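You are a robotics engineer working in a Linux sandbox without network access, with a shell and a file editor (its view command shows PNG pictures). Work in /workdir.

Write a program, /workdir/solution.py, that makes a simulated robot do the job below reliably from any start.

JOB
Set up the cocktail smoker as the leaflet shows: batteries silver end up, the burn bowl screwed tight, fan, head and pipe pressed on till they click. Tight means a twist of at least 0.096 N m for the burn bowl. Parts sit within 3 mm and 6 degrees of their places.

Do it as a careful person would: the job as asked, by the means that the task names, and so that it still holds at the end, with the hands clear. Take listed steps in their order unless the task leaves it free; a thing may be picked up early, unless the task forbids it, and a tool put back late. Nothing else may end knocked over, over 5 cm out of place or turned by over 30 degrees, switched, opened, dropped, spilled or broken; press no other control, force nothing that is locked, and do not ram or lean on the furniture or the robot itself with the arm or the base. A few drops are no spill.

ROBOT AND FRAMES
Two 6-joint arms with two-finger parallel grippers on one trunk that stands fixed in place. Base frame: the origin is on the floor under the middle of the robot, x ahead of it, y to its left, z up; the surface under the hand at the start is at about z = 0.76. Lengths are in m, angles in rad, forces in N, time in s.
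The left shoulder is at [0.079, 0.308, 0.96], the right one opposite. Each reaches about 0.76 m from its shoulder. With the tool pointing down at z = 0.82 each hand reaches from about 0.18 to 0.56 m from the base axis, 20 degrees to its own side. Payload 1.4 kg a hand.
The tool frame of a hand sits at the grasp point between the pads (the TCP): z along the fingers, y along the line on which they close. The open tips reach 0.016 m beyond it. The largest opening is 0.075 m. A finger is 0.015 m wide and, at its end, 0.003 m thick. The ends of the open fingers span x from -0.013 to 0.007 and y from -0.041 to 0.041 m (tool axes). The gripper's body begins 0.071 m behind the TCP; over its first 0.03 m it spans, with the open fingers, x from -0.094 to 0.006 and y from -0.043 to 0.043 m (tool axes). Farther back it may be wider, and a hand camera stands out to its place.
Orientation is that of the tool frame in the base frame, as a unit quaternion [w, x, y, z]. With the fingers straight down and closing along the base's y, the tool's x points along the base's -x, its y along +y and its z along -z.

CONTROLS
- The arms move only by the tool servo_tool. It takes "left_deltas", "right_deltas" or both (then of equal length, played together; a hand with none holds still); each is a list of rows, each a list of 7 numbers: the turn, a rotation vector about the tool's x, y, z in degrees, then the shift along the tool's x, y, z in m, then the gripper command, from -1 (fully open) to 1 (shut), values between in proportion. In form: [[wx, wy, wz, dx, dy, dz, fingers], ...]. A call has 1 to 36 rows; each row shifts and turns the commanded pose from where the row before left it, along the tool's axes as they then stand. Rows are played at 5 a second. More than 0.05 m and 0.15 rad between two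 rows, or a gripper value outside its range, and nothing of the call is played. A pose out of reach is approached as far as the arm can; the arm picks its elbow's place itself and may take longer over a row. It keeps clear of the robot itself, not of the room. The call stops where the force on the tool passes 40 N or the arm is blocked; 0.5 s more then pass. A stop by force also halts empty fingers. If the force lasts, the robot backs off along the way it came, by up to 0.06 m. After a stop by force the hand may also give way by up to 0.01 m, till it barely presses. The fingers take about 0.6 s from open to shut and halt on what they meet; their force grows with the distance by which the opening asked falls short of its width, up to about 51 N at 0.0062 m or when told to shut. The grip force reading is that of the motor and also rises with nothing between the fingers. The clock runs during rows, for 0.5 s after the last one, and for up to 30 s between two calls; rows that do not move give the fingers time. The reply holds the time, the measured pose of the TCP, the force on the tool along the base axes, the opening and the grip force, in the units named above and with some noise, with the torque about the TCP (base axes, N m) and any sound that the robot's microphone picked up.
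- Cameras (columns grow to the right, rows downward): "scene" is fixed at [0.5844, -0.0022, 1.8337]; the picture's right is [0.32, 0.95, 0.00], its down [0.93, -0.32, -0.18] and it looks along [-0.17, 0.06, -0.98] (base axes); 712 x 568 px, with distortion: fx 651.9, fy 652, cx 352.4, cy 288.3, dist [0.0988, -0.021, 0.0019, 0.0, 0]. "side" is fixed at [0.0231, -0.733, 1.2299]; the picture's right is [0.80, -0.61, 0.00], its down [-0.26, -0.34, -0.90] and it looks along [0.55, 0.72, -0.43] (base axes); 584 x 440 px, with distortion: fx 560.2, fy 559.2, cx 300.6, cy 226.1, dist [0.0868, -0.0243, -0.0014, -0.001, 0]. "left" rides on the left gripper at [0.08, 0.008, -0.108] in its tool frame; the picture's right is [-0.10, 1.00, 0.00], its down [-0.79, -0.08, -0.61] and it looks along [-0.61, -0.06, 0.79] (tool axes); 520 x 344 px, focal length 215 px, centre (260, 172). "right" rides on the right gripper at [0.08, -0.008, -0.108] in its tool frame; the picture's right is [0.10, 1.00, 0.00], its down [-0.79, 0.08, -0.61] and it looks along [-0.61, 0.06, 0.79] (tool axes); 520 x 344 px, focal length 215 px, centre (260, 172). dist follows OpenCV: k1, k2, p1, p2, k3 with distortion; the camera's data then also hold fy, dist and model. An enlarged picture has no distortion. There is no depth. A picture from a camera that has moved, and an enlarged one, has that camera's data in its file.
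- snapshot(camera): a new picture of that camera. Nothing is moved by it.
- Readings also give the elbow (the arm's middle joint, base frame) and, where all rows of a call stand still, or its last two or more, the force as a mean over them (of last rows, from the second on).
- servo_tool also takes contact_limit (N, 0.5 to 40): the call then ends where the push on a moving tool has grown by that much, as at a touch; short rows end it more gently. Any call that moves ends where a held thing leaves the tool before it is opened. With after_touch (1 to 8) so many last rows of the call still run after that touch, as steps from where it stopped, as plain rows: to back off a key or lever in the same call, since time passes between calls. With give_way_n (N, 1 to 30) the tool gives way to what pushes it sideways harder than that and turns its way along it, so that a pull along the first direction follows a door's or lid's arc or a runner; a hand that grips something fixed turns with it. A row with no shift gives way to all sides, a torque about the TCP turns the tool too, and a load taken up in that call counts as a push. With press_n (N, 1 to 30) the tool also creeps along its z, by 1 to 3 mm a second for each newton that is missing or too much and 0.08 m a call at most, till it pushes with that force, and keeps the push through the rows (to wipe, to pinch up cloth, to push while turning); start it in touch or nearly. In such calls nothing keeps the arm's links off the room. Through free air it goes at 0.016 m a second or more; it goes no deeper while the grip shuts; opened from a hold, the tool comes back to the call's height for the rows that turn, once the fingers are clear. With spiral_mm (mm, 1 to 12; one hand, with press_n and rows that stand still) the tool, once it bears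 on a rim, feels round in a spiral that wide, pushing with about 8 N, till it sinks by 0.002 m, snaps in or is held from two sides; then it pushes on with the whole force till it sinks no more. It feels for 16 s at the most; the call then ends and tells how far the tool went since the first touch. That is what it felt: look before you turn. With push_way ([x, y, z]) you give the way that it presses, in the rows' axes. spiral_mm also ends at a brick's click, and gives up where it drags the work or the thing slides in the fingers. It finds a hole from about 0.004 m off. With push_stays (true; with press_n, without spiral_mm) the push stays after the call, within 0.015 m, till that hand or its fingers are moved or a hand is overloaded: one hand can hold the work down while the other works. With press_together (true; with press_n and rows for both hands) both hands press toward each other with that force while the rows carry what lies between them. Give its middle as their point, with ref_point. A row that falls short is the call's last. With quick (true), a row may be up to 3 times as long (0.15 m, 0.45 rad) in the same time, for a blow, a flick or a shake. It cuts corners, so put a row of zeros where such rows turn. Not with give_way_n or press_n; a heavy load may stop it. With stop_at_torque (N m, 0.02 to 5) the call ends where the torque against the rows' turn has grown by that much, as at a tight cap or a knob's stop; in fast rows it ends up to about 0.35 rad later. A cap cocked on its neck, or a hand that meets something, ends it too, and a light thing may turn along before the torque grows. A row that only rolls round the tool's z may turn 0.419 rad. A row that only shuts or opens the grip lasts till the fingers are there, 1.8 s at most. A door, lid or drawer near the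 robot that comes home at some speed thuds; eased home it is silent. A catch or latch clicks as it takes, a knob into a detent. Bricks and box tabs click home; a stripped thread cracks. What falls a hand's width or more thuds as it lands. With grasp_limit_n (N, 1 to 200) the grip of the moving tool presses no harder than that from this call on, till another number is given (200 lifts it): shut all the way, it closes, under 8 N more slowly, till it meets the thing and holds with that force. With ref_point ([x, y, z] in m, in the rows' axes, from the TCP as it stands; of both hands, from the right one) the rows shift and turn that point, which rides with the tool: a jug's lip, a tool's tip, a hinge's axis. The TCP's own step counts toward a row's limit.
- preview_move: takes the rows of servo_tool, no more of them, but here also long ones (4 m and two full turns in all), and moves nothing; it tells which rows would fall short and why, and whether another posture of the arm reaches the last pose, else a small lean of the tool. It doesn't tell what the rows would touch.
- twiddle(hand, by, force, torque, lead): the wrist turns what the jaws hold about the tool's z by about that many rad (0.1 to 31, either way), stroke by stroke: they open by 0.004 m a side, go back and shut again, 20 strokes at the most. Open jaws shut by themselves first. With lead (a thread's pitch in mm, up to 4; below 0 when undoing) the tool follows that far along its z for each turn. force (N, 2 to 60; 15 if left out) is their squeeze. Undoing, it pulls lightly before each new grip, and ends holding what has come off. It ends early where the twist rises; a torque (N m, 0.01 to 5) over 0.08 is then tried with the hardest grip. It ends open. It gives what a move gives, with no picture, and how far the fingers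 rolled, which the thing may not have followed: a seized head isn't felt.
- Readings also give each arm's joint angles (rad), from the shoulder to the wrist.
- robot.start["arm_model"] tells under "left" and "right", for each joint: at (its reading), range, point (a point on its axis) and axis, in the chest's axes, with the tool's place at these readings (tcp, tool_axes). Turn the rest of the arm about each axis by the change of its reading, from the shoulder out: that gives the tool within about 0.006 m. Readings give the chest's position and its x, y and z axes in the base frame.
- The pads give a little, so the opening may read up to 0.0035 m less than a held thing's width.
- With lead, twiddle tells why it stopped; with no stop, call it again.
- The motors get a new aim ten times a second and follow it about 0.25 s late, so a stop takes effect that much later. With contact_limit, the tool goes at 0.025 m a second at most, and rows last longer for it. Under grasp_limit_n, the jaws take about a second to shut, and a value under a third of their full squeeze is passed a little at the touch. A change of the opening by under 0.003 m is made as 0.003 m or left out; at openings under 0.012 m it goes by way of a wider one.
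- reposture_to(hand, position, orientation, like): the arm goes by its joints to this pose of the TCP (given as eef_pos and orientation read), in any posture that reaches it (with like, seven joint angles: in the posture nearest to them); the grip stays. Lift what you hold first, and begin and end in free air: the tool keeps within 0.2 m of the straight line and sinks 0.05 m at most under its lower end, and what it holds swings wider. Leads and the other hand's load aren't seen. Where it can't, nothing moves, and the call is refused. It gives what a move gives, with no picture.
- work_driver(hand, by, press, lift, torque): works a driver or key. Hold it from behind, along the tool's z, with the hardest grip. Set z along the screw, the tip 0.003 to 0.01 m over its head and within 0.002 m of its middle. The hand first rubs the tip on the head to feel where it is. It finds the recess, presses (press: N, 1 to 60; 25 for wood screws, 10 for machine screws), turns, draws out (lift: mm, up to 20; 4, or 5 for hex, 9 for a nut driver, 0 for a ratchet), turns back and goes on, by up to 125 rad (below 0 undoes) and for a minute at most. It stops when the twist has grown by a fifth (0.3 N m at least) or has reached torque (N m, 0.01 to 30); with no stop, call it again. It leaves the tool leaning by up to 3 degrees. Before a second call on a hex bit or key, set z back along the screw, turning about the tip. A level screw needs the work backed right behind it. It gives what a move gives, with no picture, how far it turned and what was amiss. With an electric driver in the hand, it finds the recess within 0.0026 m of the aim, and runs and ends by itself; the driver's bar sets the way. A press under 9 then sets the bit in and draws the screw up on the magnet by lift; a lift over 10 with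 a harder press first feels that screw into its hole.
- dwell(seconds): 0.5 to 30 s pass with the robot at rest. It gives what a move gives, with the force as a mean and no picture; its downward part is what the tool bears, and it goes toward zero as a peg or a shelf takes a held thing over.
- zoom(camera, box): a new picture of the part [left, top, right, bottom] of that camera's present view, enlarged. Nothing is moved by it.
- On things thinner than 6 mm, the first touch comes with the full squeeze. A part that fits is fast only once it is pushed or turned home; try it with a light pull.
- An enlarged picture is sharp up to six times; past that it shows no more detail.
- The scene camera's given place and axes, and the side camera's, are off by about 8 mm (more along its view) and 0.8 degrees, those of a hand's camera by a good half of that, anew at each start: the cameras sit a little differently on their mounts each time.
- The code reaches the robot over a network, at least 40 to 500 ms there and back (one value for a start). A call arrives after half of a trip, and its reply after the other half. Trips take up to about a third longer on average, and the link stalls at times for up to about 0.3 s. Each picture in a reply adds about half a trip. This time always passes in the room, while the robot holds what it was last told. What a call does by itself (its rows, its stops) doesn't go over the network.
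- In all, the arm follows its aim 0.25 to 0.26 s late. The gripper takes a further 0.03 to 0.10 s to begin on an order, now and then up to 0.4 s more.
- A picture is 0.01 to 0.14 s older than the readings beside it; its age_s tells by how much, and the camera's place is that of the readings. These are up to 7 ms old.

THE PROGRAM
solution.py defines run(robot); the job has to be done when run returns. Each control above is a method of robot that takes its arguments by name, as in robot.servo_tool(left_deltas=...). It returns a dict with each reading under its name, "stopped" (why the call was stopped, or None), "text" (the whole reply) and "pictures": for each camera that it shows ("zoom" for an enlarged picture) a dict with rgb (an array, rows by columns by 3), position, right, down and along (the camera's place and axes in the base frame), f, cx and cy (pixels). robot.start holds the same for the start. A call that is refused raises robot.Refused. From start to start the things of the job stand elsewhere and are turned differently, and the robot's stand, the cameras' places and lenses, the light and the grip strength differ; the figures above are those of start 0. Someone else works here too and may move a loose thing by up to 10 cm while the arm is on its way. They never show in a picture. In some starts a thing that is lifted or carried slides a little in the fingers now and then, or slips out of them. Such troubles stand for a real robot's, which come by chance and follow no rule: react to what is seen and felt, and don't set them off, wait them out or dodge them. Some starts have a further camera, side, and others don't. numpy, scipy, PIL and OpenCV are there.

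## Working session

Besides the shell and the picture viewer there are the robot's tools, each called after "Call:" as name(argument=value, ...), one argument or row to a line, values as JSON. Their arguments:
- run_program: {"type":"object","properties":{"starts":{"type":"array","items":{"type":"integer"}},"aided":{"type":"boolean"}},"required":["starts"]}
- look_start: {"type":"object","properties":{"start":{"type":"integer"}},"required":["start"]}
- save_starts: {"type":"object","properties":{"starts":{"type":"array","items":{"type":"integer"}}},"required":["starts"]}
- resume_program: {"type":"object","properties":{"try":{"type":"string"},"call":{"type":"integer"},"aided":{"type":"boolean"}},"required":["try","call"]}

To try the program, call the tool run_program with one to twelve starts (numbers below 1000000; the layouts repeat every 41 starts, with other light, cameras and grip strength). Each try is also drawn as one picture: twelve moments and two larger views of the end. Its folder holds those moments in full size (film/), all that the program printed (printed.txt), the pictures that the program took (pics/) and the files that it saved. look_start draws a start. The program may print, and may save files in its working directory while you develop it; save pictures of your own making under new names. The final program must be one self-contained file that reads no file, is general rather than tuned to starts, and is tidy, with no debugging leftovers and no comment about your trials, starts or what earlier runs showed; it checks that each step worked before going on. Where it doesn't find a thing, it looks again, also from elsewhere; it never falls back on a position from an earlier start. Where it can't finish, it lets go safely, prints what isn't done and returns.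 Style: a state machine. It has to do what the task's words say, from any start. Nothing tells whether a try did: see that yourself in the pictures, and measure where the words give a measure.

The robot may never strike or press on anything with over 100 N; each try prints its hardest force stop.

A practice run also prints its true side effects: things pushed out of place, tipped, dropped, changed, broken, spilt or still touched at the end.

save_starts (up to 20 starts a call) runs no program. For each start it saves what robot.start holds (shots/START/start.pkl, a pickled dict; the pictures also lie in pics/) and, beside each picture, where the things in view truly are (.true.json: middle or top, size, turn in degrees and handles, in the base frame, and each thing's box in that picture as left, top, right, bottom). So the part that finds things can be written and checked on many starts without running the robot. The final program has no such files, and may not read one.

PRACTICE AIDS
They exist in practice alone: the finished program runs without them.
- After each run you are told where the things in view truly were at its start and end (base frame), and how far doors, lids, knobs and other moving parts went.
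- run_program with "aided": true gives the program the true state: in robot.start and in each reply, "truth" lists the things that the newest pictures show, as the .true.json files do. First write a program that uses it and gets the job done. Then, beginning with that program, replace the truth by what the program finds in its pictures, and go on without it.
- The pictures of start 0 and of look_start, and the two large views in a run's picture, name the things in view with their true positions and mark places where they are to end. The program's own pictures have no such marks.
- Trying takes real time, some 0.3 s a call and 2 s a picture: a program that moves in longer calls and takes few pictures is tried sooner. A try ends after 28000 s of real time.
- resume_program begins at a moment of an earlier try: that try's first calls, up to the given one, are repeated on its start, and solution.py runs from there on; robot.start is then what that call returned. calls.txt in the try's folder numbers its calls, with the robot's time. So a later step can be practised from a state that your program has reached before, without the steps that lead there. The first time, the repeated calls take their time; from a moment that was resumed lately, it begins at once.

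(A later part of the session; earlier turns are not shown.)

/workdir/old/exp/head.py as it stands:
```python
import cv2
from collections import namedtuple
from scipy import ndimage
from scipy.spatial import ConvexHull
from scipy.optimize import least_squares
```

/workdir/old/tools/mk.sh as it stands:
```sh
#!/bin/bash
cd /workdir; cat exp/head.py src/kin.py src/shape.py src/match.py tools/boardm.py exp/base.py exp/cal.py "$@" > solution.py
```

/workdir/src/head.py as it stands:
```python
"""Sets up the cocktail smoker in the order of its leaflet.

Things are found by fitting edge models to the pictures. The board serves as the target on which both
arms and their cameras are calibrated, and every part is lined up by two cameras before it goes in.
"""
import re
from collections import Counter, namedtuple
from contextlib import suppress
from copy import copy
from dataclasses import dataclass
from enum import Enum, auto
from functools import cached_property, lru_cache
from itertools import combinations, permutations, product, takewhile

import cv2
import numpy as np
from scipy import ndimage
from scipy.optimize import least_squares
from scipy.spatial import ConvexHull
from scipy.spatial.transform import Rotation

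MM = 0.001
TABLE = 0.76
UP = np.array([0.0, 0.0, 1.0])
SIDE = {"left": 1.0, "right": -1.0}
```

```bash
cd /workdir && ls && cat src/ORDER && wc -l src/* && cat tools/mk.sh
```

```text
exp
old
pics
runs
shots
solution.py
src
start0
tmp
tools
head geom kin shape things match arm room sight plan job
     1 src/ORDER
   203 src/arm.py
   101 src/geom.py
    25 src/head.py
   653 src/job.py
    65 src/kin.py
   206 src/match.py
   201 src/plan.py
   121 src/room.py
   215 src/shape.py
   292 src/sight.py
   254 src/things.py
  2337 total
#!/bin/bash
cd /workdir; cat $(for f in $(cat src/ORDER); do echo src/$f.py; done) "$@" > solution.py; python -c "exec(open('solution.py').read().replace(\"open('log.txt'\",\"open('/dev/null'\"))"
```

```bash
cd /workdir && cat src/job.py
```

```text
# ---------------------------------------------------------------- the job

TWIST = 0.16    # N m at which the bowl counts as tight, with room over the 0.096 that is asked for
HARDEST = 34    # N, short of the force that stops the arm


class State(Enum):
    CHOOSE = auto()
    FIND = auto()
    CALIBRATE = auto()
    APPROACH = auto()
    GRASP = auto()
    HAND_OVER = auto()
    CARRY = auto()
    ALIGN = auto()
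    INSERT = auto()
    PRESS = auto()
    THREAD = auto()
    SCREW = auto()
    TIGHTEN = auto()
    RECENTRE = auto()
    RELEASE = auto()
    CHECK = auto()
    POKE = auto()
    LOST = auto()
    BACK_OFF = auto()
    SWAP = auto()
    PUT_DOWN = auto()
    GIVE_UP = auto()
    FINISH = auto()
    DONE = auto()


PATIENCE = {State.CHOOSE: 40, State.SCREW: 40, State.FIND: 8}    # visits to a state for one part


class Job:
    """The state machine. Each state is the method of its name, which returns the next state."""

    def __init__(self, robot):
        self.link = Link(robot)
        self.arms = self.link.arms
        self.room = Room(self.arms)
        self.sight = Sight(self.link, self.room)
        self.places = self.room.places
        self.todo, self.untouched, self.silent = list(PARTS), set(PARTS), []
        self.arm, self.plan, self.arc, self.twists, self.calibrated = self.arms["right"], Plan(), (0, 0), 0, False
        self.visits, self.failed, self.misses, self.doubts, self.last_held = Counter(), [], [], {}, {}

    def run(self, state=State.CHOOSE):
        while state is not State.DONE:
            self.visits[state] += 1
            if self.visits[state] > PATIENCE.get(state, 12):
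                state = State.GIVE_UP
            elif self.arm.load and self.arm.width < self.part.width / 2 and state is not State.FINISH:
                state = State.LOST
            try:
                state = getattr(self, state.name.lower())()
            except Slipped:
                state = State.LOST
            except (Blocked, self.link.robot.Refused):
                state = State.BACK_OFF

    # ------------------------------------------------------------ what is known of the part in hand

    @property
    def name(self):
        return self.todo[0]

    @property
    def part(self):
        return PARTS[self.name]

    @property
    def shape(self):
        return SHAPES[self.name]

    @property
    def other(self):
        return next(arm for arm in self.arms.values() if arm is not self.arm)

    @property
    def goal(self):
        return self.places[self.part.base] @ shift(*self.part.seat)

    @property
    def held(self):
        return self.arm.tool @ self.arm.hold

    @property
    def height(self):
        """How far the held part is over its seat, in millimetres."""
        return (self.held[2, 3] - self.goal[2, 3]) / MM

    @property
    def clicked(self):
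        return self.link.heard.rfind("snap") > self.link.heard.rfind("pop")

    @property
    def missing(self):
        return [name for name in SEARCHES if name in self.todo and name not in (*self.places, self.arm.load)]

    def layouts(self, name):
        """The ways in which a thing may stand or lie, each with the poses of all that goes with it."""
        if name not in self.untouched:
            return [{name: rest} for rest in (UPRIGHT, *TUMBLED.get(name, ()))]
        for holder, seats in HOLDERS.items():
            if name in seats:
                return [{holder: UPRIGHT, **{rider: at for rider, at in seats.items() if rider in self.untouched}}]
        return [{name: UPRIGHT}]

    def relocate(self, change):
        """Corrects the place of the part, and of all that goes with it."""
        self.places.update({name: change @ self.places[name] for name in self.layouts(self.name)[0]})

    def set_board(self, B):
        """Takes the board, with all that is on it, to stand at B."""
        self.places["board"] = on_ground(B, TABLE)
        self.places.setdefault("leaflet", self.places["board"])
        for name, part in PARTS.items():
            if name not in self.todo and part.base in self.places:
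                self.places[name] = self.places[part.base] @ shift(*part.seat) @ shift(0, 0, -part.fall)

    def follow_board(self):
        """Takes the board's place from the working hand's camera, else from the other. Tells whether either sees it."""
        for arm in (self.arm, self.other):
            if self.sight.board_for(arm) is not None:
                self.set_board(self.sight.board_for(arm))
                return True
        return False

    def tool_for(self, P):
        """Tool pose that puts the held part at P; a round part may be turned in any way."""
        if not self.part.keyed:
            R = self.plan.put[:3, :3] @ self.arm.hold[:3, :3]
            P = pose(R if self.name == "ice" else rot(np.cross(R[:, 2], P[:3, 2])) @ R, P[:3, 3])
        return P @ inv(self.arm.hold)

    def rise(self, T, P):
        """How far the tool at T has to draw back for its tips to pass over the part at P."""
        return apply(P, self.shape.points)[:, 2].max() - apply(T, TIP)[2] + 0.012

    def pivoted(self, *degrees):
        """The held part's pose, and its poses had it turned between the pads by each of these angles either way."""
        tool, axes = self.arm.tool, [self.arm.tool[:3, 1]] + [self.held[:3, 0]] * (self.name == "pipe")
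        return [self.held] + [turned(self.held, rot(axis * way * angle), apply(tool, PAD))
                              for angle, way, axis in product(np.radians(degrees), (1, -1), axes)]

    def showing(self, T, P):
        """How much of the part at P the working hand's camera would see from the tool pose T."""
        view = self.sight.prospect(self.arm, T, (hand_shape(round(self.arm.opening)), T))
        return view.share(self.shape, P) if self.arm.slack(ik(self.arm.hand, T)) > 0.05 else 0

    def sighted(self, arm, name, guesses, reach, slack):
        """Where this hand's camera has a thing, or None. Less is asked of the fit after each setback."""
        view, rests = self.sight.look(arm, apply(guesses[0], SHAPES[name].points), reach), name in self.places
        glossy = name == "pipe" and rests and not upright(guesses[0])
        fit = self.sight.locate([view.matte() if glossy else view], name, guesses, reach, slack, rests)
        setbacks = min(self.visits[State.LOST] + self.visits[State.PUT_DOWN], 3)
        return fit.pose if fit.support > 0.63 - 0.06 * setbacks else None

    def reconsider(self, slack):
        """Tells whether the part, or its holder if it has one, is seen to rest in another way, and puts its place right.

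        It may face another way. Once it has been touched it may also lean on something, or be a step higher or lower.
        """
        name, touched = next(iter(self.layouts(self.name)[0])), self.name not in self.untouched
        P, turns = self.places[name], [*np.outer(np.arange(4) * np.pi / 2, UP), *circle(0.25, 6)[0][:6 * touched]]
        guesses = [turned(P, rot(turn), apply(P, SHAPES[name].middle)) for turn in turns]
        guesses += [moved(P, step * MM * UP) for step in (DECK, -DECK) if touched]
        seen = self.sighted(self.arm, name, guesses, 0.03 if touched else 0.02, slack)
        if seen is None:
            return False
        far, turn = gap(seen, P)
        differs = turn > np.pi / 4 or touched and (far > 0.012 or np.linalg.norm((seen - P)[2, :3]) > 0.1)
        if differs:
            self.relocate(seen @ inv(P))
        return differs

    def measure(self, *searches):
        """Where both hands' cameras have the part with respect to the board, or None.

        Each search is a list of guesses and a reach; they are made in turn until one fits well.
        """
        P, least = None, 0.47
        for guesses, reach in searches:
            fit = self.sight.locate(self.sight.views_of(self.name, guesses[0], reach), self.name, guesses, reach, 2)
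            if fit.support > least:
                P, least = fit.pose, fit.support + 0.06
            if fit.support > 0.57:
                break
        return P

    def offset(self):
        """Where the held part's foot is, in millimetres from its seat."""
        P = self.measure(([self.held], 0.004))
        return (inv(self.goal) @ (self.held if P is None else P))[:3, 3] / MM

    # ------------------------------------------------------------ moves that several states make

    def close_on(self, arm, T, P, deeper=0.0):
        """Brings the open fingers to the tool pose T and shuts them on the part at P. Tells whether they hold it.

        They go on by deeper, unless they meet the table first.
        """
        for _ in range(2):
            arm.glide(backed(T, 0.004), 0.3)
            arm.adrift |= not arm.settle(backed(T, 0.004), PAD, 1.5 * MM)
            arm.glide(backed(T, -deeper), 0.1)
            if gap(arm.tool, T)[0] < 0.0045 + deeper:
                break
        else:
            return False
        arm.hold, width = inv(arm.tool) @ P, span(self.name, inv(P) @ T)
        arm.grip(0, self.part.squeeze)
        if -4 < arm.width - width < 2:
            return True
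        arm.grip(width + 14)
        return False

    def watch(self, tools, staying):
        """Puts the free hand where its camera sees the part from the side, with the working hand at these tool poses."""
        watcher, T = self.other, self.sight.post(self.other, self.arm, tools, staying)
        if T is None:
            self.room.park(watcher)
        elif gap(watcher.tool, T)[0] > 0.001 or watcher.opening < OPEN:
            watcher.opening = OPEN
            self.room.travel(watcher, T)

    def let_go(self, P, *wider):
        """Sets the fingers wider than the part by these millimetres in turn, and draws them up. The part stays at P."""
        arm, self.places[self.name], self.last_held[self.name] = self.arm, P, P
        arm.unload()
        for by in wider:
            arm.grip(span(self.name, inv(arm.hold)) + by, 200 if by > 0 else self.part.squeeze)
        arm.glide(backed(arm.tool, self.rise(arm.tool, P)), 0.25)

    def bear_down(self, T, point, most):
        """Presses ever harder with a point of the tool until the part is home, as it is with the tool at T, and eases off."""
        arm, force, start = self.arm, 0, self.arm.aimed
        give = arm.give(arm.joints, self.goal[:3, :3] @ [self.part.slant, 0, -1], point)
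        while force < most and arm.play(start + np.outer(np.minimum(force + np.array([1, 2, 3, 4, 4, 4]), most), give)):
            force = min(force + 4, most)
            x, y, z = (arm.tool - T)[:3, 3] / MM
            home = self.clicked and "pop" not in self.link.heard if self.part.clicks else force > 4 and z < -0.1 * force
            if home or np.hypot(x, y) > 12:
                break
        arm.play(start + np.outer(np.linspace(0.8 * force, 0, int(force) // 4 + 2), give))
        if force > 4:
            arm.glide(moved(arm.tool, 0.002 * UP), 0.1)

    def round_bowl(self, start, end, height=0.0):
        """Joint angles that swing the hand round the bowl's axis from one angle to another."""
        T, angles = self.tool_for(self.goal @ shift(0, 0, height)), np.linspace(start, end, int(abs(end - start) / 0.08) + 2)
        return [ik(self.arm.hand, turned(T, rz(angle), self.goal[:3, 3])) for angle in angles]

    def free_arc(self):
        """The angles between which the open hand can swing round the bowl."""
        arm, gauge = self.arm, self.room.gauge(self.arm, self.part.width + 14)

        def free(angle):
            q = self.round_bowl(angle, angle)[0]
            return arm.slack(q) > 0.12 and gauge(fk(arm.hand, q)) > 0.003

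        return [[0.2 * way, *takewhile(free, way * np.arange(0.3, 0.95, 0.1))][-1] for way in (1, -1)]

    def regrip(self, angle, squeeze):
        """Opens the fingers, swings them round the bowl and shuts them again. Tells whether they hold it."""
        arm = self.arm
        arm.grip(self.part.width + 14)
        path = self.round_bowl(yaw_of(arm.tool @ inv(self.tool_for(self.goal))), angle)
        start, end = fk(arm.hand, path[0]), fk(arm.hand, path[-1])
        if np.linalg.norm((arm.tool - start)[:2, 3]) > 0.012:
            return False
        arm.follow([arm.joints, *path], 1.3)
        if gap(arm.tool, end)[0] > 0.003:
            arm.settle(end, PAD, 1.5 * MM)
        arm.grip(0, squeeze)
        return abs(arm.width - self.part.width) < 2.5

    def stroke(self, start, end, pace, twist):
        """Turns the gripped bowl from one angle toward another. Tells whether it has met the twist on the way."""
        self.arm.follow(self.round_bowl(start, end), pace, stop_at_torque=twist)
        return "torque" in (self.link.readings["stopped"] or "") and abs(self.arm.width - self.part.width) < 2.5

    # ------------------------------------------------------------ states

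    def choose(self):
        if not self.todo:
            return State.FINISH
        if "board" not in self.places or self.calibrated and self.name in self.missing:
            return State.FIND
        if not self.calibrated:
            return State.CALIBRATE
        if not self.arm.load:
            return State.APPROACH
        if self.plan.taker is self.other:
            return State.HAND_OVER
        if self.plan.put is None:
            return State.SWAP if self.plan.taker else State.PUT_DOWN
        return State.CARRY

    def find(self):
        """Looks for all that is missing or doubtful, from one place after another, asking less of each later view."""
        shunned = [p for p, q in combinations(self.misses, 2) if np.linalg.norm(p - q) < 0.02]
        for count, view in enumerate(self.sight.overviews(self.arm)):
            if "board" not in self.places and self.sight.register(view):
                self.set_board(self.places["board"])
            for name in SEARCHES:
                if name in (*self.missing, *self.doubts):
                    self.doubts[name] = self.sight.survey(view, self.layouts(name), self.doubts.get(name, 0),
                                                          shunned=shunned, last=self.last_held.get(name))
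            self.doubts = {name: margin for name, margin in self.doubts.items() if 0 < margin < 0.25 - 0.04 * count}
            if "board" in self.places and not (self.calibrated and (self.missing or self.doubts)):
                return State.CHOOSE
        hopeless = ("board" not in self.places or self.name in self.missing) and not self.misses
        self.misses = []
        return State.GIVE_UP if hopeless else State.CHOOSE

    def calibrate(self):
        """Calibrates the arms and the scene camera on the board; all else is then looked for anew."""
        self.doubts.clear()
        for arm in self.arms.values():
            if not self.sight.calibrate(arm):
                self.places.clear()
                return State.FIND
            self.room.park(arm)
        for name in set(self.places) - {"board", "leaflet"}:
            del self.places[name]
< truncated lines 332-355 >
...f.shape.middle)[2] - middle[2]) > 0.013:
                self.failed.append(pick)
                return State.LOST
            yaw, slide = yaw_of(seen @ inv(P)), apply(seen, self.shape.middle) - middle
            change = moved(turned(UPRIGHT, rz(yaw * (lies or self.part.keyed)), middle), slide)
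            self.relocate(change)
            self.places[self.name] = P = moved(turned(P, rz(yaw), middle), slide)
            pick = change @ pick
            if reach > 0.01:
                arm.glide(backed(pick, self.rise(pick, P)), 0.5)
            if self.showing(arm.tool, P) < 0.45:
                break
        self.plan = self.plan._replace(pick=pick)
        return State.GRASP

    def grasp(self):
        """Takes hold of the part and lifts it. Where it is cramped, the fingers come down less widely open."""
        arm, P, pick = self.arm, self.places[self.name], self.plan.pick
        if self.name not in self.untouched:
            openings = np.minimum(span(self.name, inv(P) @ pick) + np.array([18, 12, 7]), OPEN)
            arm.opening = max(openings, key=lambda wide: min(self.room.gauge(arm, wide, [self.name])(pick) / MM, 6) + wide / 10)
        self.untouched.discard(self.name)
        if not self.close_on(arm, pick, P, 0 if upright(P) else 0.004):
            self.failed.append(pick)
            arm.glide(backed(arm.tool, self.rise(arm.tool, P)), 0.3)
            return State.APPROACH
        arm.load, arm.bare = self.name, arm.sag
        del self.places[self.name]
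        T = moved(arm.tool, self.part.lift * MM * UP)
        arm.glide(T, 0.25)
        arm.weigh(T)
        return State.CHOOSE

    def hand_over(self):
        """Holds the part out, and has the other hand find it and take it."""
        giver, taker, G, again = self.arm, self.plan.taker, self.plan.grip, self.visits[State.HAND_OVER] % 2 == 0
        self.room.park(taker)
        self.room.travel(giver, self.plan.meeting @ inv(giver.hold))
        taker.opening, guesses = self.part.width + 14, self.pivoted(*(7, 16, 28, 40)[:4 if again else 2])
        for reach, back, margin in ((0.035, 45, 0.055) if again else (0.02, 60, 0.04), (0.006, 30, 0.015)):
            self.room.travel(taker, guesses[0] @ G @ shift(0, 0, -back), margin)
            guesses = [self.sighted(taker, self.name, guesses, reach, 3)]
            if guesses[0] is None:
                return State.PUT_DOWN if again else State.HAND_OVER
            P = guesses[0]
            giver.hold = inv(giver.tool) @ P
            if taker.slack(ik(taker.hand, P @ G)) < 0.03:
                return State.SWAP
        if not self.close_on(taker, P @ G, P):
            taker.glide(taker.tool @ shift(0, 0, -40), 0.3)
            return State.HAND_OVER if self.visits[State.HAND_OVER] % 4 else State.PUT_DOWN
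        giver.unload()
        self.arm, taker.load, taker.bare = taker, self.name, taker.sag
        giver.grip(giver.width + 15)
        giver.glide(giver.tool @ shift(0, 0, -50), 0.3)
        return State.CHOOSE

    def carry(self):
        """Brings the part over its place. The free hand moves once more if the way to a far better view is then clear."""
        part = self.part
        tools = [self.tool_for(self.goal @ shift(0, 0, height)) for height in (part.sink + part.over, part.sink / 2)]
        self.watch(tools, 0.15 if self.visits[State.CARRY] == 1 else -1)
        self.room.travel(self.arm, tools[0])
        self.watch(tools, 0.8)
        self.sight.boards.clear()
        return State.ALIGN

    def align(self):
        """Measures the held part against the board, and corrects until it hangs just over its entry.

        If it has met the entry's edge more than once, it is tried a little to one side after another.
        """
        arm, was = self.arm, self.places["board"]
        if not self.follow_board():
            del self.places["board"]
            return State.FIND
        if gap(was, self.places["board"])[0] > 0.02:
            return State.CARRY
        tries = self.visits[State.INSERT]
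        entry = self.goal @ shift(*rz(2.4 * tries) @ [self.part.seek * np.sqrt(max(tries - 1, 0)), 0, self.part.sink + 7])
        for turn in range(5):
            P = self.measure(*[([self.held], 0.005), (self.pivoted(7), 0.01), (self.pivoted(16, 28), 0.02)][turn == 0:])
            if P is None:
                return State.CARRY if self.visits[State.CARRY] % 2 else State.PUT_DOWN
            arm.hold = inv(arm.tool) @ P
            T = self.tool_for(entry)
            if arm.slack(ik(arm.hand, T)) < 0.05:
                return State.SWAP if self.name == "pipe" else State.PUT_DOWN
            near = np.linalg.norm((P - entry)[:2, 3]) < (0.25 + 0.14 * self.part.play + 0.2 * turn) * MM
            if turn and near and gap(arm.tool, T)[1] < 0.01 * self.part.play:
                break
            if gap(arm.tool, T)[0] > 0.005:
                arm.glide(T, 0.3)
            if not arm.settle(T, arm.hold[:3, 3], 0.8 * MM):
                arm.glide(moved(T, 0.012 * UP), 0.3)
        return State.INSERT

    def insert(self):
        """Lowers the part until it bears lightly, and lifts it again if it has met the entry's edge."""
        arm, part = self.arm, self.part
        arm.lower((self.height - max(part.sink - 6.5, 0)) * MM, 0.012, 0 if part.fall else 2)
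        self.sight.boards.clear()
        if self.name == "bowl":
            return State.THREAD
        deep = part.sink > 10
        if part.sink and self.height > max(part.sink - (5 if deep else 2.5), 3):
            x, y, z = self.offset()
            if z > part.sink - 3 if deep else z > part.sink - 2 and np.hypot(x, y) > 0.4 * self.visits[State.INSERT]:
                arm.glide(moved(arm.tool, 0.012 * UP), 0.2)
                return State.ALIGN if self.visits[State.INSERT] % 3 else State.CARRY
        if part.sink > 6.5:
            arm.glide(self.tool_for(self.goal), 0.12)
        return State.PRESS if part.push else State.RELEASE

    def press(self):
        """Presses the held part home. The fan and the pipe, which might topple, are set anew if they haven't clicked."""
        self.bear_down(self.tool_for(self.goal), PAD, self.part.push)
        if self.name in ("fan", "pipe") and not self.clicked and self.visits[State.PRESS] < 3:
            self.arm.glide(self.tool_for(self.goal @ shift(0, 0, self.part.sink + 12)), 0.12)
            return State.ALIGN
        return State.RELEASE

    def thread(self):
        """Turns the bowl, bearing down lightly, so that its thread catches. From then on it is gripped lower down."""
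        arm, end = self.arm, self.free_arc()[1]
        arm.follow([arm.joints, *self.round_bowl(-0.1, end, 5)], 0.6, force=2)
        if self.offset()[2] > 6.5:
            arm.follow(self.round_bowl(end, 0, 8), 0.8)
            arm.glide(moved(arm.tool, 0.012 * UP), 0.2)
            return State.ALIGN
        arm.bare, arm.hold = arm.sag, inv(side_grip(apply(self.goal, 7 * MM * UP), self.plan.put[:3, :3])) @ self.goal
        arm.unload()
        self.arc = self.free_arc()
        self.places[self.name] = self.goal
        return State.SCREW

    def screw(self):
        """One long stroke, with a grip so light that it slips before the thread can strip."""
        if not self.regrip(self.arc[0], 18):
            return State.RECENTRE
        return State.TIGHTEN if self.stroke(*self.arc, 1.1, 0.1) else State.SCREW

    def tighten(self):
        """One short, firmer stroke. The bowl is tight once three in a row have met the twist."""
        angle = min(self.arc[0], 0.3)
        if not self.regrip(angle, 26):
            return State.RECENTRE
        self.twists = self.twists + 1 if self.stroke(angle, angle - 0.5, 0.8, TWIST) else 0
        return (State.SCREW, State.TIGHTEN, State.TIGHTEN, State.RELEASE)[self.twists]

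    def recentre(self):
        """Lifts the open fingers off the bowl and sets them round it anew."""
        arm, self.twists = self.arm, self.twists % 3
        arm.grip(self.part.width + 18)
        arm.glide(moved(arm.tool, 0.03 * UP), 0.3)
        arm.glide(moved(self.tool_for(self.goal), 0.035 * UP), 0.6)
        self.sight.boards.clear()
        self.follow_board()
        arm.glide(self.tool_for(self.goal), 0.3)
        return State.TIGHTEN if self.twists else State.SCREW

    def release(self):
        """Lets go. Inside the glass the fingers close again once the ice is down, or their backs would lift the glass."""
        self.let_go(self.goal, *((3, -10) if self.name == "ice" else [8]))
        return State.CHECK

    def check(self):
        """Measures the part in its place. If it stands proud it is pressed again; if it is askew it is set anew.

        If the ice lies too high, the glass is checked once more.
        """
        part = self.part
        self.arm.grip(OPEN)
        self.sight.boards.clear()
        seat = self.goal @ shift(0, 0, -part.fall)
        P = self.measure(([seat], 0.008))
        if P is None:
            leans = 0 * UP, *circle(0.14, 6)[0], *circle(0.3, 6)[0]
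            perches = [seat @ shift(0, 0, part.sink) @ pose(rot(lean)) for lean in leans]
            P = seat if self.clicked else self.measure((perches, 0.02))
        if P is None:
            return State.LOST
        x, y, z = (inv(seat) @ P)[:3, 3] / MM
        askew = np.hypot(x, y) > part.play + 1 or P[2, 2] < np.cos(0.09) and self.name != "ice"
        if self.name == "bowl":
            if z > part.play:
                return State.RECENTRE
        elif not self.clicked and (askew or z > (part.sink + 0.5 if part.crown else part.play)):
            self.places[self.name] = P
            return State.APPROACH
        elif part.crown and (z > part.play or part.clicks and not self.clicked and self.visits[State.POKE] < 3):
            return State.POKE
        if part.clicks and not self.clicked:
            self.silent.append(self.name)
        if self.name == "head":
            self.sight.landmark = HEADED_BOARD
        self.places[self.todo.pop(0)] = seat
        self.visits, self.failed, self.misses, self.link.heard = Counter(), [], [], ""
        if part.fall and z > 1.5:
            self.todo.insert(0, part.base)
            return State.CHECK
        return State.CHOOSE

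    def poke(self):
        """Presses the part home with the tips of the shut fingers."""
        arm, part = self.arm, self.part
        self.follow_board()
        self.places[self.name] = self.goal
        crown = apply(self.goal, np.array(part.crown) * MM)
        tilts = np.radians(np.arange(10, 56, 5))
        tools = np.array([pose(tool_axes(bearing(arm.hand, crown), tilt), crown) @ pose(p=-TIP) for tilt in tilts])
        T = tools[(strain(arm, tools, 0.02) + 5 * tilts).argmin()]
        arm.opening = 0.0
        self.room.travel(arm, moved(T, 0.03 * UP), 0.01)
        arm.glide(moved(T, 0.01 * UP), 0.3)
        arm.settle(moved(T, 0.01 * UP), TIP, MM)
        arm.lower(0.008, 0.012, 2)
        self.bear_down(T, TIP, HARDEST if part.push > 10 else 10)
        arm.glide(moved(arm.tool, 0.03 * UP), 0.3)
        return State.CHECK

    def lost(self):
        """The part isn't where it was thought to be, or has left the fingers. At times it is sought off its holder."""
        arm = self.arm
        if arm.load:
            print(f"The {self.name} has left the fingers.")
            self.last_held[self.name] = self.held
            arm.unload()
            arm.glide(moved(arm.tool, 0.03 * UP), 0.5)
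        if self.name in self.places:
            self.misses.append(apply(self.places[self.name], self.shape.middle))
        self.untouched.discard(self.name)
        if not self.visits[State.GRASP] and self.visits[State.LOST] % 3 != 2:
            self.untouched.add(self.name)
        for name in self.layouts(self.name)[0]:
            self.places.pop(name, None)
        return State.FIND

    def back_off(self):
        """An arm was stopped on its way, so the things on the table are looked for anew, and other grips are tried."""
        for arm in self.arms.values():
            arm.glide(moved(arm.tool, 0.03 * UP + 0.03 * unit(shoulder(arm.hand) - arm.tool[:3, 3])), 0.4)
        if self.arm.load and self.visits[State.BACK_OFF] % 2 == 0:
            return State.PUT_DOWN
        if self.plan.arm:
            self.failed.append(self.plan.pick)
        for name in self.untouched & set(self.todo):
            for member in self.layouts(name)[0]:
                self.places.pop(member, None)
        return State.FIND

    def swap(self):
        """The part sits so in the fingers that this hand can't put it in place, so the other hand is to take it."""
        self.plan = Planner(self.room, self.name, self.goal, []).swapped(self.arm, self.other)
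        return State.CHOOSE

    def put_down(self):
        """Sets the held part on a free spot of the table, from where it can be gripped afresh."""
        self.room.park(self.other)
        arm, bodies, width = self.arm, self.room.bodies(self.arm).values(), round(self.arm.width + 11)
        rests = [UPRIGHT] * (self.name != "pipe") + TUMBLED.get(self.name, [])
        radius = np.linalg.norm(self.shape.box[1, :2])
        spots, rim = corners(np.arange(0.36 + radius, 0.6, 0.03), np.arange(-0.36, 0.37, 0.04), [TABLE]), circle(radius, 12)[0]
        rooms = [min(self.room.clearance(np.vstack([rim, rim / 2]) + spot + 0.008 * UP, bodies), 0.045)
                 - 0.05 * np.linalg.norm(spot - arm.tool[:3, 3]) for spot in spots]
        spots = spots[np.argsort(rooms)[::-max(self.visits[State.PUT_DOWN], 1)][:8]]
        places = np.array([pose(rz(yaw), spot) @ rest for spot, yaw, rest in product(spots, HEADINGS, rests)])
        drops = np.maximum(0.006 - headroom(hand_skin(width), places @ inv(arm.hold)), 0)
        tools = moved(places @ inv(arm.hold), drops[:, None] * UP)
        costs = strain(arm, tools, 0.03, self.room.gauge(arm, width)) + 300 * drops - 5 * places[:, 2, 2]
        best = costs.argmin()
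        if costs[best] == np.inf:
            raise Blocked
        self.room.travel(arm, moved(tools[best], 0.02 * UP))
        arm.lower(arm.tool[2, 3] - tools[best, 2, 3], 0.02, 2)
        self.let_go(places[best], 10)
        arm.glide(arm.tool @ shift(0, 0, -40), 0.25)
        return State.CHOOSE

    def give_up(self):
        if self.arm.load:
            with suppress(Slipped, Blocked, self.link.robot.Refused):
                self.put_down()
        return State.FINISH

    def finish(self):
        for arm in (self.arm, self.other):
            with suppress(Slipped, Blocked, self.link.robot.Refused):
                if not arm.load and arm.opening == 0:
                    arm.grip(arm.width + 10)
                    arm.glide(backed(arm.tool, 0.03), 0.3)
                self.room.park(arm)
        undone = [f"{name} (in place, but no click was heard)" for name in self.silent] + self.todo
        print("Not done: " + ", ".join(undone) if undone else "The smoker is set up.")
        return State.DONE


def run(robot):
    Job(robot).run()
```

```bash
cd /workdir && cat src/arm.py && sed -n 1,70p src/plan.py
```

```text
# ---------------------------------------------------------------- one arm

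STIFFNESS = np.array([80.0, 80.0, 80.0, 14.0, 10.0, 10.0])
FRICTION = np.array([5.0, 14.0, 6.5, 4.0, 5.5, 4.5]) * 1e-3
OPEN = 75.0
PAD, TIP = np.array([[-2, 0, 8], [5.5, 0, 16]]) * MM
EASING = (1, 1, 0.6, 0.4, 0.28, 0.18, 0.11, 0.06, 0.03, 0, 0)


class Slipped(Exception):
    """A held part has left the fingers."""


class Blocked(Exception):
    """An arm has met something on its way."""


class Link:
    """The robot, its latest readings, what it has heard, and its arms."""

    def __init__(self, robot):
        self.robot, self.readings, self.heard = robot, robot.start, ""
        self.arms = {hand: Arm(self, hand) for hand in SIDE}


class Eye:
    """One of the robot's cameras."""

    def __init__(self, link, name):
        self.link, self.name = link, name
        picture = link.robot.start["pictures"][name]
        self.mount, self.frame = camera_pose(picture), np.array(picture["rgb"].shape[1::-1])
        self.f, self.centre = picture["f"], np.array([picture["cx"], picture["cy"]])

    @property
    def camera(self):
        return self.mount

    def picture(self, box=None):
        if box is None:
            return self.link.robot.snapshot(camera=self.name)["pictures"][self.name]
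        return self.link.robot.zoom(camera=self.name, box=[float(v) for v in box])["pictures"]["zoom"]


class Arm(Eye):
    """One arm. Joint angles and poses are the true ones: the readings corrected by the calibration.

    A joint comes to rest short of its aim by its friction, and off it by its sag; aims allow for both.
    """

    def __init__(self, link, hand):
        super().__init__(link, hand)
        self.hand = hand
        self.command, self.aimed, self.opening = self.read_pose(), ik(hand, self.read_pose()), OPEN
        self.offsets, self.sag, self.bare, self.way = np.zeros((4, 6))
        self.mount = self.given_mount = inv(self.read_pose()) @ self.mount
        self.load, self.hold, self.adrift = None, np.eye(4), False

    def read(self, name):
        return self.link.readings[f"{self.hand}_{name}"]

    def read_pose(self):
        w, x, y, z = self.read("orientation")
        return pose(Rotation.from_quat([x, y, z, w]).as_matrix(), self.read("eef_pos"))

    @property
    def joints(self):
        return ik(self.hand, self.read_pose()) + self.offsets

    @property
    def tool(self):
        return fk(self.hand, self.joints)

    @property
    def camera(self):
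        return self.tool @ self.mount

    @property
    def width(self):
        return self.read("grip_width") / MM

    def slack(self, q):
        """How far the joints are from their nearest limit, in rad; a third of one before the mast, or 0.08 m of reach, is one."""
        read = q - self.offsets
        spare = (UPPER + FORE) * (1 - np.cos(np.maximum(np.minimum(q, read)[..., 2] - FORE_BEND, 0) / 2))
        return np.minimum(np.minimum(read - Q_MIN, (Q_MAX - read) * [3, 1, 1, 1, 1, 1]).min(-1), spare / 0.08)

    def aim(self, q):
        """The aim at which the joints rest at q."""
        return q - self.offsets + self.sag + self.way * FRICTION

    def give(self, q, push, point=PAD):
        """How far the aim has to lie beyond the joints q for a point of the tool to exert the force push."""
        lever = fk(self.hand, q)[:3, :3] @ point
        return jacobian(self.hand, q).T @ np.r_[push, np.cross(lever, push)] / STIFFNESS

    def play(self, aims, **options):
        """Sends joint aims as rows, rounded as the robot takes them. Tells whether all of them were played."""
        commands, rows = [self.command], []
        for aim in aims:
            start, end = commands[-1], fk(self.hand, np.clip(aim, Q_MIN + 0.02, Q_MAX - 0.01))
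            far, turn = gap(start, end)
            count = int(max(far / 0.045, turn / 0.14)) + 1
            for k in range(count):
                step = untwist(inv(commands[-1]) @ between(start, end, (k + 1) / count))
                turn, slide = np.round(np.degrees(step[:3]), 2), np.round(step[3:], 4)
                rows.append([*turn.tolist(), *slide.tolist(), float(1 - 2 * self.opening / OPEN)])
                commands.append(commands[-1] @ pose(rot(np.radians(turn)), slide))
        for first in range(0, len(rows), 36):
            reply = self.link.robot.servo_tool(**{self.hand + "_deltas": rows[first:first + 36]}, **options)
            self.link.readings = reply
            self.link.heard += " ".join(line for line in reply["text"].splitlines() if line.startswith("heard"))
            short = re.search(r"out of reach.*?row (\d+)", reply["text"])
            if reply["stopped"]:
                for arm in self.link.arms.values():
                    arm.halt(arm.read_pose(), arm is self and "torque" not in reply["stopped"])
                if self.load and "left the tool" in reply["stopped"]:
                    raise Slipped
                return False
            if short:
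                last, missed = commands[first + int(short[1]) - 1:][:2]
                self.halt(last if gap(last, missed)[0] < 0.008 else self.read_pose(), True)
                return False
        self.command, self.aimed = commands[-1], aims[-1]
        return True

    def halt(self, command, adrift):
        """Takes note of the pose that is commanded after a call has ended early; a stop holds both arms where they are."""
        self.command, self.aimed, self.way, self.adrift = command, ik(self.hand, command), np.zeros(6), adrift

    def anchor(self):
        """After a free move, takes the commanded pose from the readings if it is unsure, or if the empty hand is far off it."""
        if not self.load and np.abs(self.aimed - self.aim(self.joints) + self.sag).max() > 0.04:
            self.sag, self.adrift = np.zeros(6), True
        if self.adrift:
            self.aimed, self.adrift = self.aim(self.joints), False
            self.command = fk(self.hand, self.aimed)

    def follow(self, path, pace=1.0, force=0.0, **options):
        """Goes through the joint angles in path, easing in and out; pace 1 is 0.15 m or 0.5 rad a second."""
        path = np.array(path)
        tools = [fk(self.hand, q) for q in path]
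        steps = [max(gap(a, b)[0] / 0.03, gap(a, b)[1] / 0.1, 1e-6) / pace for a, b in zip(tools, tools[1:])]
        length = np.r_[0, np.cumsum(steps)]
        count = int(length[-1]) + 3
        done = np.cumsum(np.minimum(np.minimum(np.arange(count) + 1, count - np.arange(count)), 2.5))
        points = np.array([np.interp(np.r_[0, done] / done[-1] * length[-1], length, joint) for joint in path.T]).T
        aims, turning = [], points[0].copy()
        for q in points[1:]:
            goes = np.abs(q - turning) > 0.001
            self.way = np.where(goes, np.sign(q - turning), self.way)
            turning = np.where(goes, q, turning)
            aims.append(self.aim(q) + self.give(q, -force * UP))
        return self.play(aims + aims[-1:], **options)

    def line(self, start, end):
        far, turn = gap(start, end)
        return [ik(self.hand, between(start, end, part)) for part in np.linspace(0, 1, int(max(far / 0.01, turn / 0.05)) + 2)]

    def glide(self, T, pace=1.0, **options):
        """Takes the tool to T in a straight line."""
        return self.follow(self.line(self.tool, T), pace, **options)

    def settle(self, T, point, within):
        """Brings a point of the tool to where T puts it, with every joint's friction taken up for going on down."""
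        goal, sag = ik(self.hand, T), self.sag
        trend = ik(self.hand, moved(T, -0.01 * UP)) - goal
        self.way = np.where(np.abs(trend) > 0.002, np.sign(trend), np.where(self.way == 0, 1, self.way))
        back, miss = self.way * (2 * FRICTION + 0.006), np.inf
        for turn in range(5):
            self.play([self.aim(goal) - back * part for part in EASING])
            last, miss = miss, np.linalg.norm((apply(T, point) - apply(self.tool, point)) * [1, 1, 0.4])
            self.sag = self.sag + np.clip(goal - self.joints, -0.012, 0.012) * np.clip(miss / 0.004, 0.3, 0.9)
            if miss < within or turn > 1 and miss > max(0.003, 0.8 * last):
                break
        if miss > 0.003:
            self.sag = sag
        return miss <= 0.003

    def lower(self, by, speed, force=0.0):
        """Goes straight down from where it is, at speed in m a second, and ends bearing down with force."""
        start, aim = self.tool, self.aimed - self.aim(self.joints)
        depths = np.linspace(0, by, int(by / speed / 0.2) + 2)[1:]
        steps = [(ik(self.hand, moved(start, -depth * UP)), 0.0) for depth in depths]
        steps += [(steps[-1][0], force * part) for part in (0.5, 1, 1, 1)]
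        return self.play([aim + self.aim(q) + self.give(q, -load * UP) for q, load in steps])

    def weigh(self, T):
        """Allows for the weight of a load that has just been lifted to T."""
        if T[2, 3] - self.tool[2, 3] > 0.003:
            self.sag = self.sag + 0.8 * np.clip(ik(self.hand, T) - self.joints, -0.04, 0.04) * [0, 1, 1, 1, 1, 0]

    def unload(self):
        """Takes the load to be borne elsewhere, and aims at where the arm is, so that it won't spring when it lets go."""
        self.load, self.sag, self.way = None, self.bare, np.zeros(6)
        self.aimed = self.aim(self.joints)

    def grip(self, opening, force=200.0):
        """Sets the fingers' opening in millimetres, with no more squeeze than force."""
        self.opening = float(np.clip(opening, 0, OPEN))
        return self.play([self.aimed] * 3, grasp_limit_n=float(force))


# ---------------------------------------------------------------- grips

@dataclass(frozen=True)
class Part:
    """How a part is held and where it goes; lengths in millimetres, forces in newtons."""
    base: str           # what it goes on
    seat: tuple         # where its foot is let go, in the axes of the base
    sink: float         # how far it goes down once it has met the base
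    width: float        # between the pads
    tips: float         # height of the fingertips over its foot
    push: float = 0     # the most that it is pressed with while it is held
    slant: float = 0    # how much of that push goes along its x as well, so that it doesn't tip
    crown: tuple = ()   # where the fingertips can press on it
    clicks: bool = False
    keyed: bool = False
    axis: float = 0     # where it is gripped along its x
    spare: float = 0    # how far from its foot it is picked up if it has tumbled
    squeeze: float = 35
    lift: float = 30    # how far it is drawn straight up from where it stood
    over: float = 22    # how high over the entry it is carried in
    fall: float = 0     # how far it sinks once it is let go
    play: float = 2.5   # how far aside it may end
    seek: float = 0.5   # how far aside it is tried if it keeps meeting the entry's edge


PARTS = {
    "first battery": Part("board", (CELL_X, CELL_Y, 43.7), 32.7, 14.2, 36, 28, crown=(0, 0, 50), spare=14),
    "second battery": Part("board", (CELL_X, -CELL_Y, 43.7), 32.7, 14.2, 36, 28, crown=(0, 0, 50), spare=14),
    "fan": Part("board", (MOTOR_X, 0, 82), 9.5, 32, 2, 28, crown=(0, 0, 13.8), clicks=True, spare=6, squeeze=45, seek=0.3),
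    "head": Part("board", (UNIT_X, 0, UNIT_TOP), 6, 18, 31.5, 24, crown=(-2, 0, LID), clicks=True, keyed=True,
                 axis=SOCKET_X, squeeze=60),
    "bowl": Part("head", (STUD_X, 0, LID), 8.8, 26.9, 12, spare=17),
    "pellet": Part("bowl", (0, 0, 12), 14, 15.1, 18, 4, crown=(0, 0, 29.7), spare=9, squeeze=20),
    "glass": Part("board", (RING_X, 0, DECK), 6.5, 57, 42, spare=42, squeeze=20),
    "ice": Part("glass", (0, 0, 48.5), 0, 40, 11, squeeze=15, over=28, fall=39, play=8),
    "dome": Part("board", (RING_X, 0, DECK), 6.5, 24, 113.5, squeeze=45, over=75),
    "pipe": Part("head", (SOCKET_X - LEG_X, 0, LID + 0.5), 17.5, 9.9, 0, 32, 0.37, (41, 0, BAR_Z + TUBE), clicks=True,
                 keyed=True, squeeze=60, lift=48, seek=1.4),
}
Plan = namedtuple("Plan", "cost arm pick put taker meeting grip", defaults=(np.inf, *[None] * 6))
HEADINGS = np.radians(np.arange(0, 360, 10))


def span(name, G):
    """How wide a part is between the pads in the grip G; a tumbled head is held by its body rather than its socket."""
    return (np.abs(G[1:3, 1]) * [54, LID]).max() if name == "head" and G[0, 3] > 0 else PARTS[name].width


def side_grip(point, R):
    """Tool pose with the axes R and a pad on each side of the upright through a point, the fingertips reaching down to it."""
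    return pose(R, point - R[2] @ [8.5, 0, 8] * MM * UP - R @ PAD)


def bar_grip(along, lean, heading, tilt):
    """Tool pose, in the pipe's axes, across its bar: tilted along it and leaning about it.

    The pads have to keep off the bends, or their squeeze rolls the pipe into line with the fingers.
    """
    return pose(rx(lean) @ tool_axes(heading, tilt), np.array([along, 0, BAR_Z]) * MM) @ shift(8, 0, -5)


def fitting_grips(name):
    """Rows of grips, in the part's axes, that can put it in place, and what each row costs.

    The grips of one row differ only by a turn of a round part about its axis.
    """
    part = PARTS[name]
    if name == "pipe":
```

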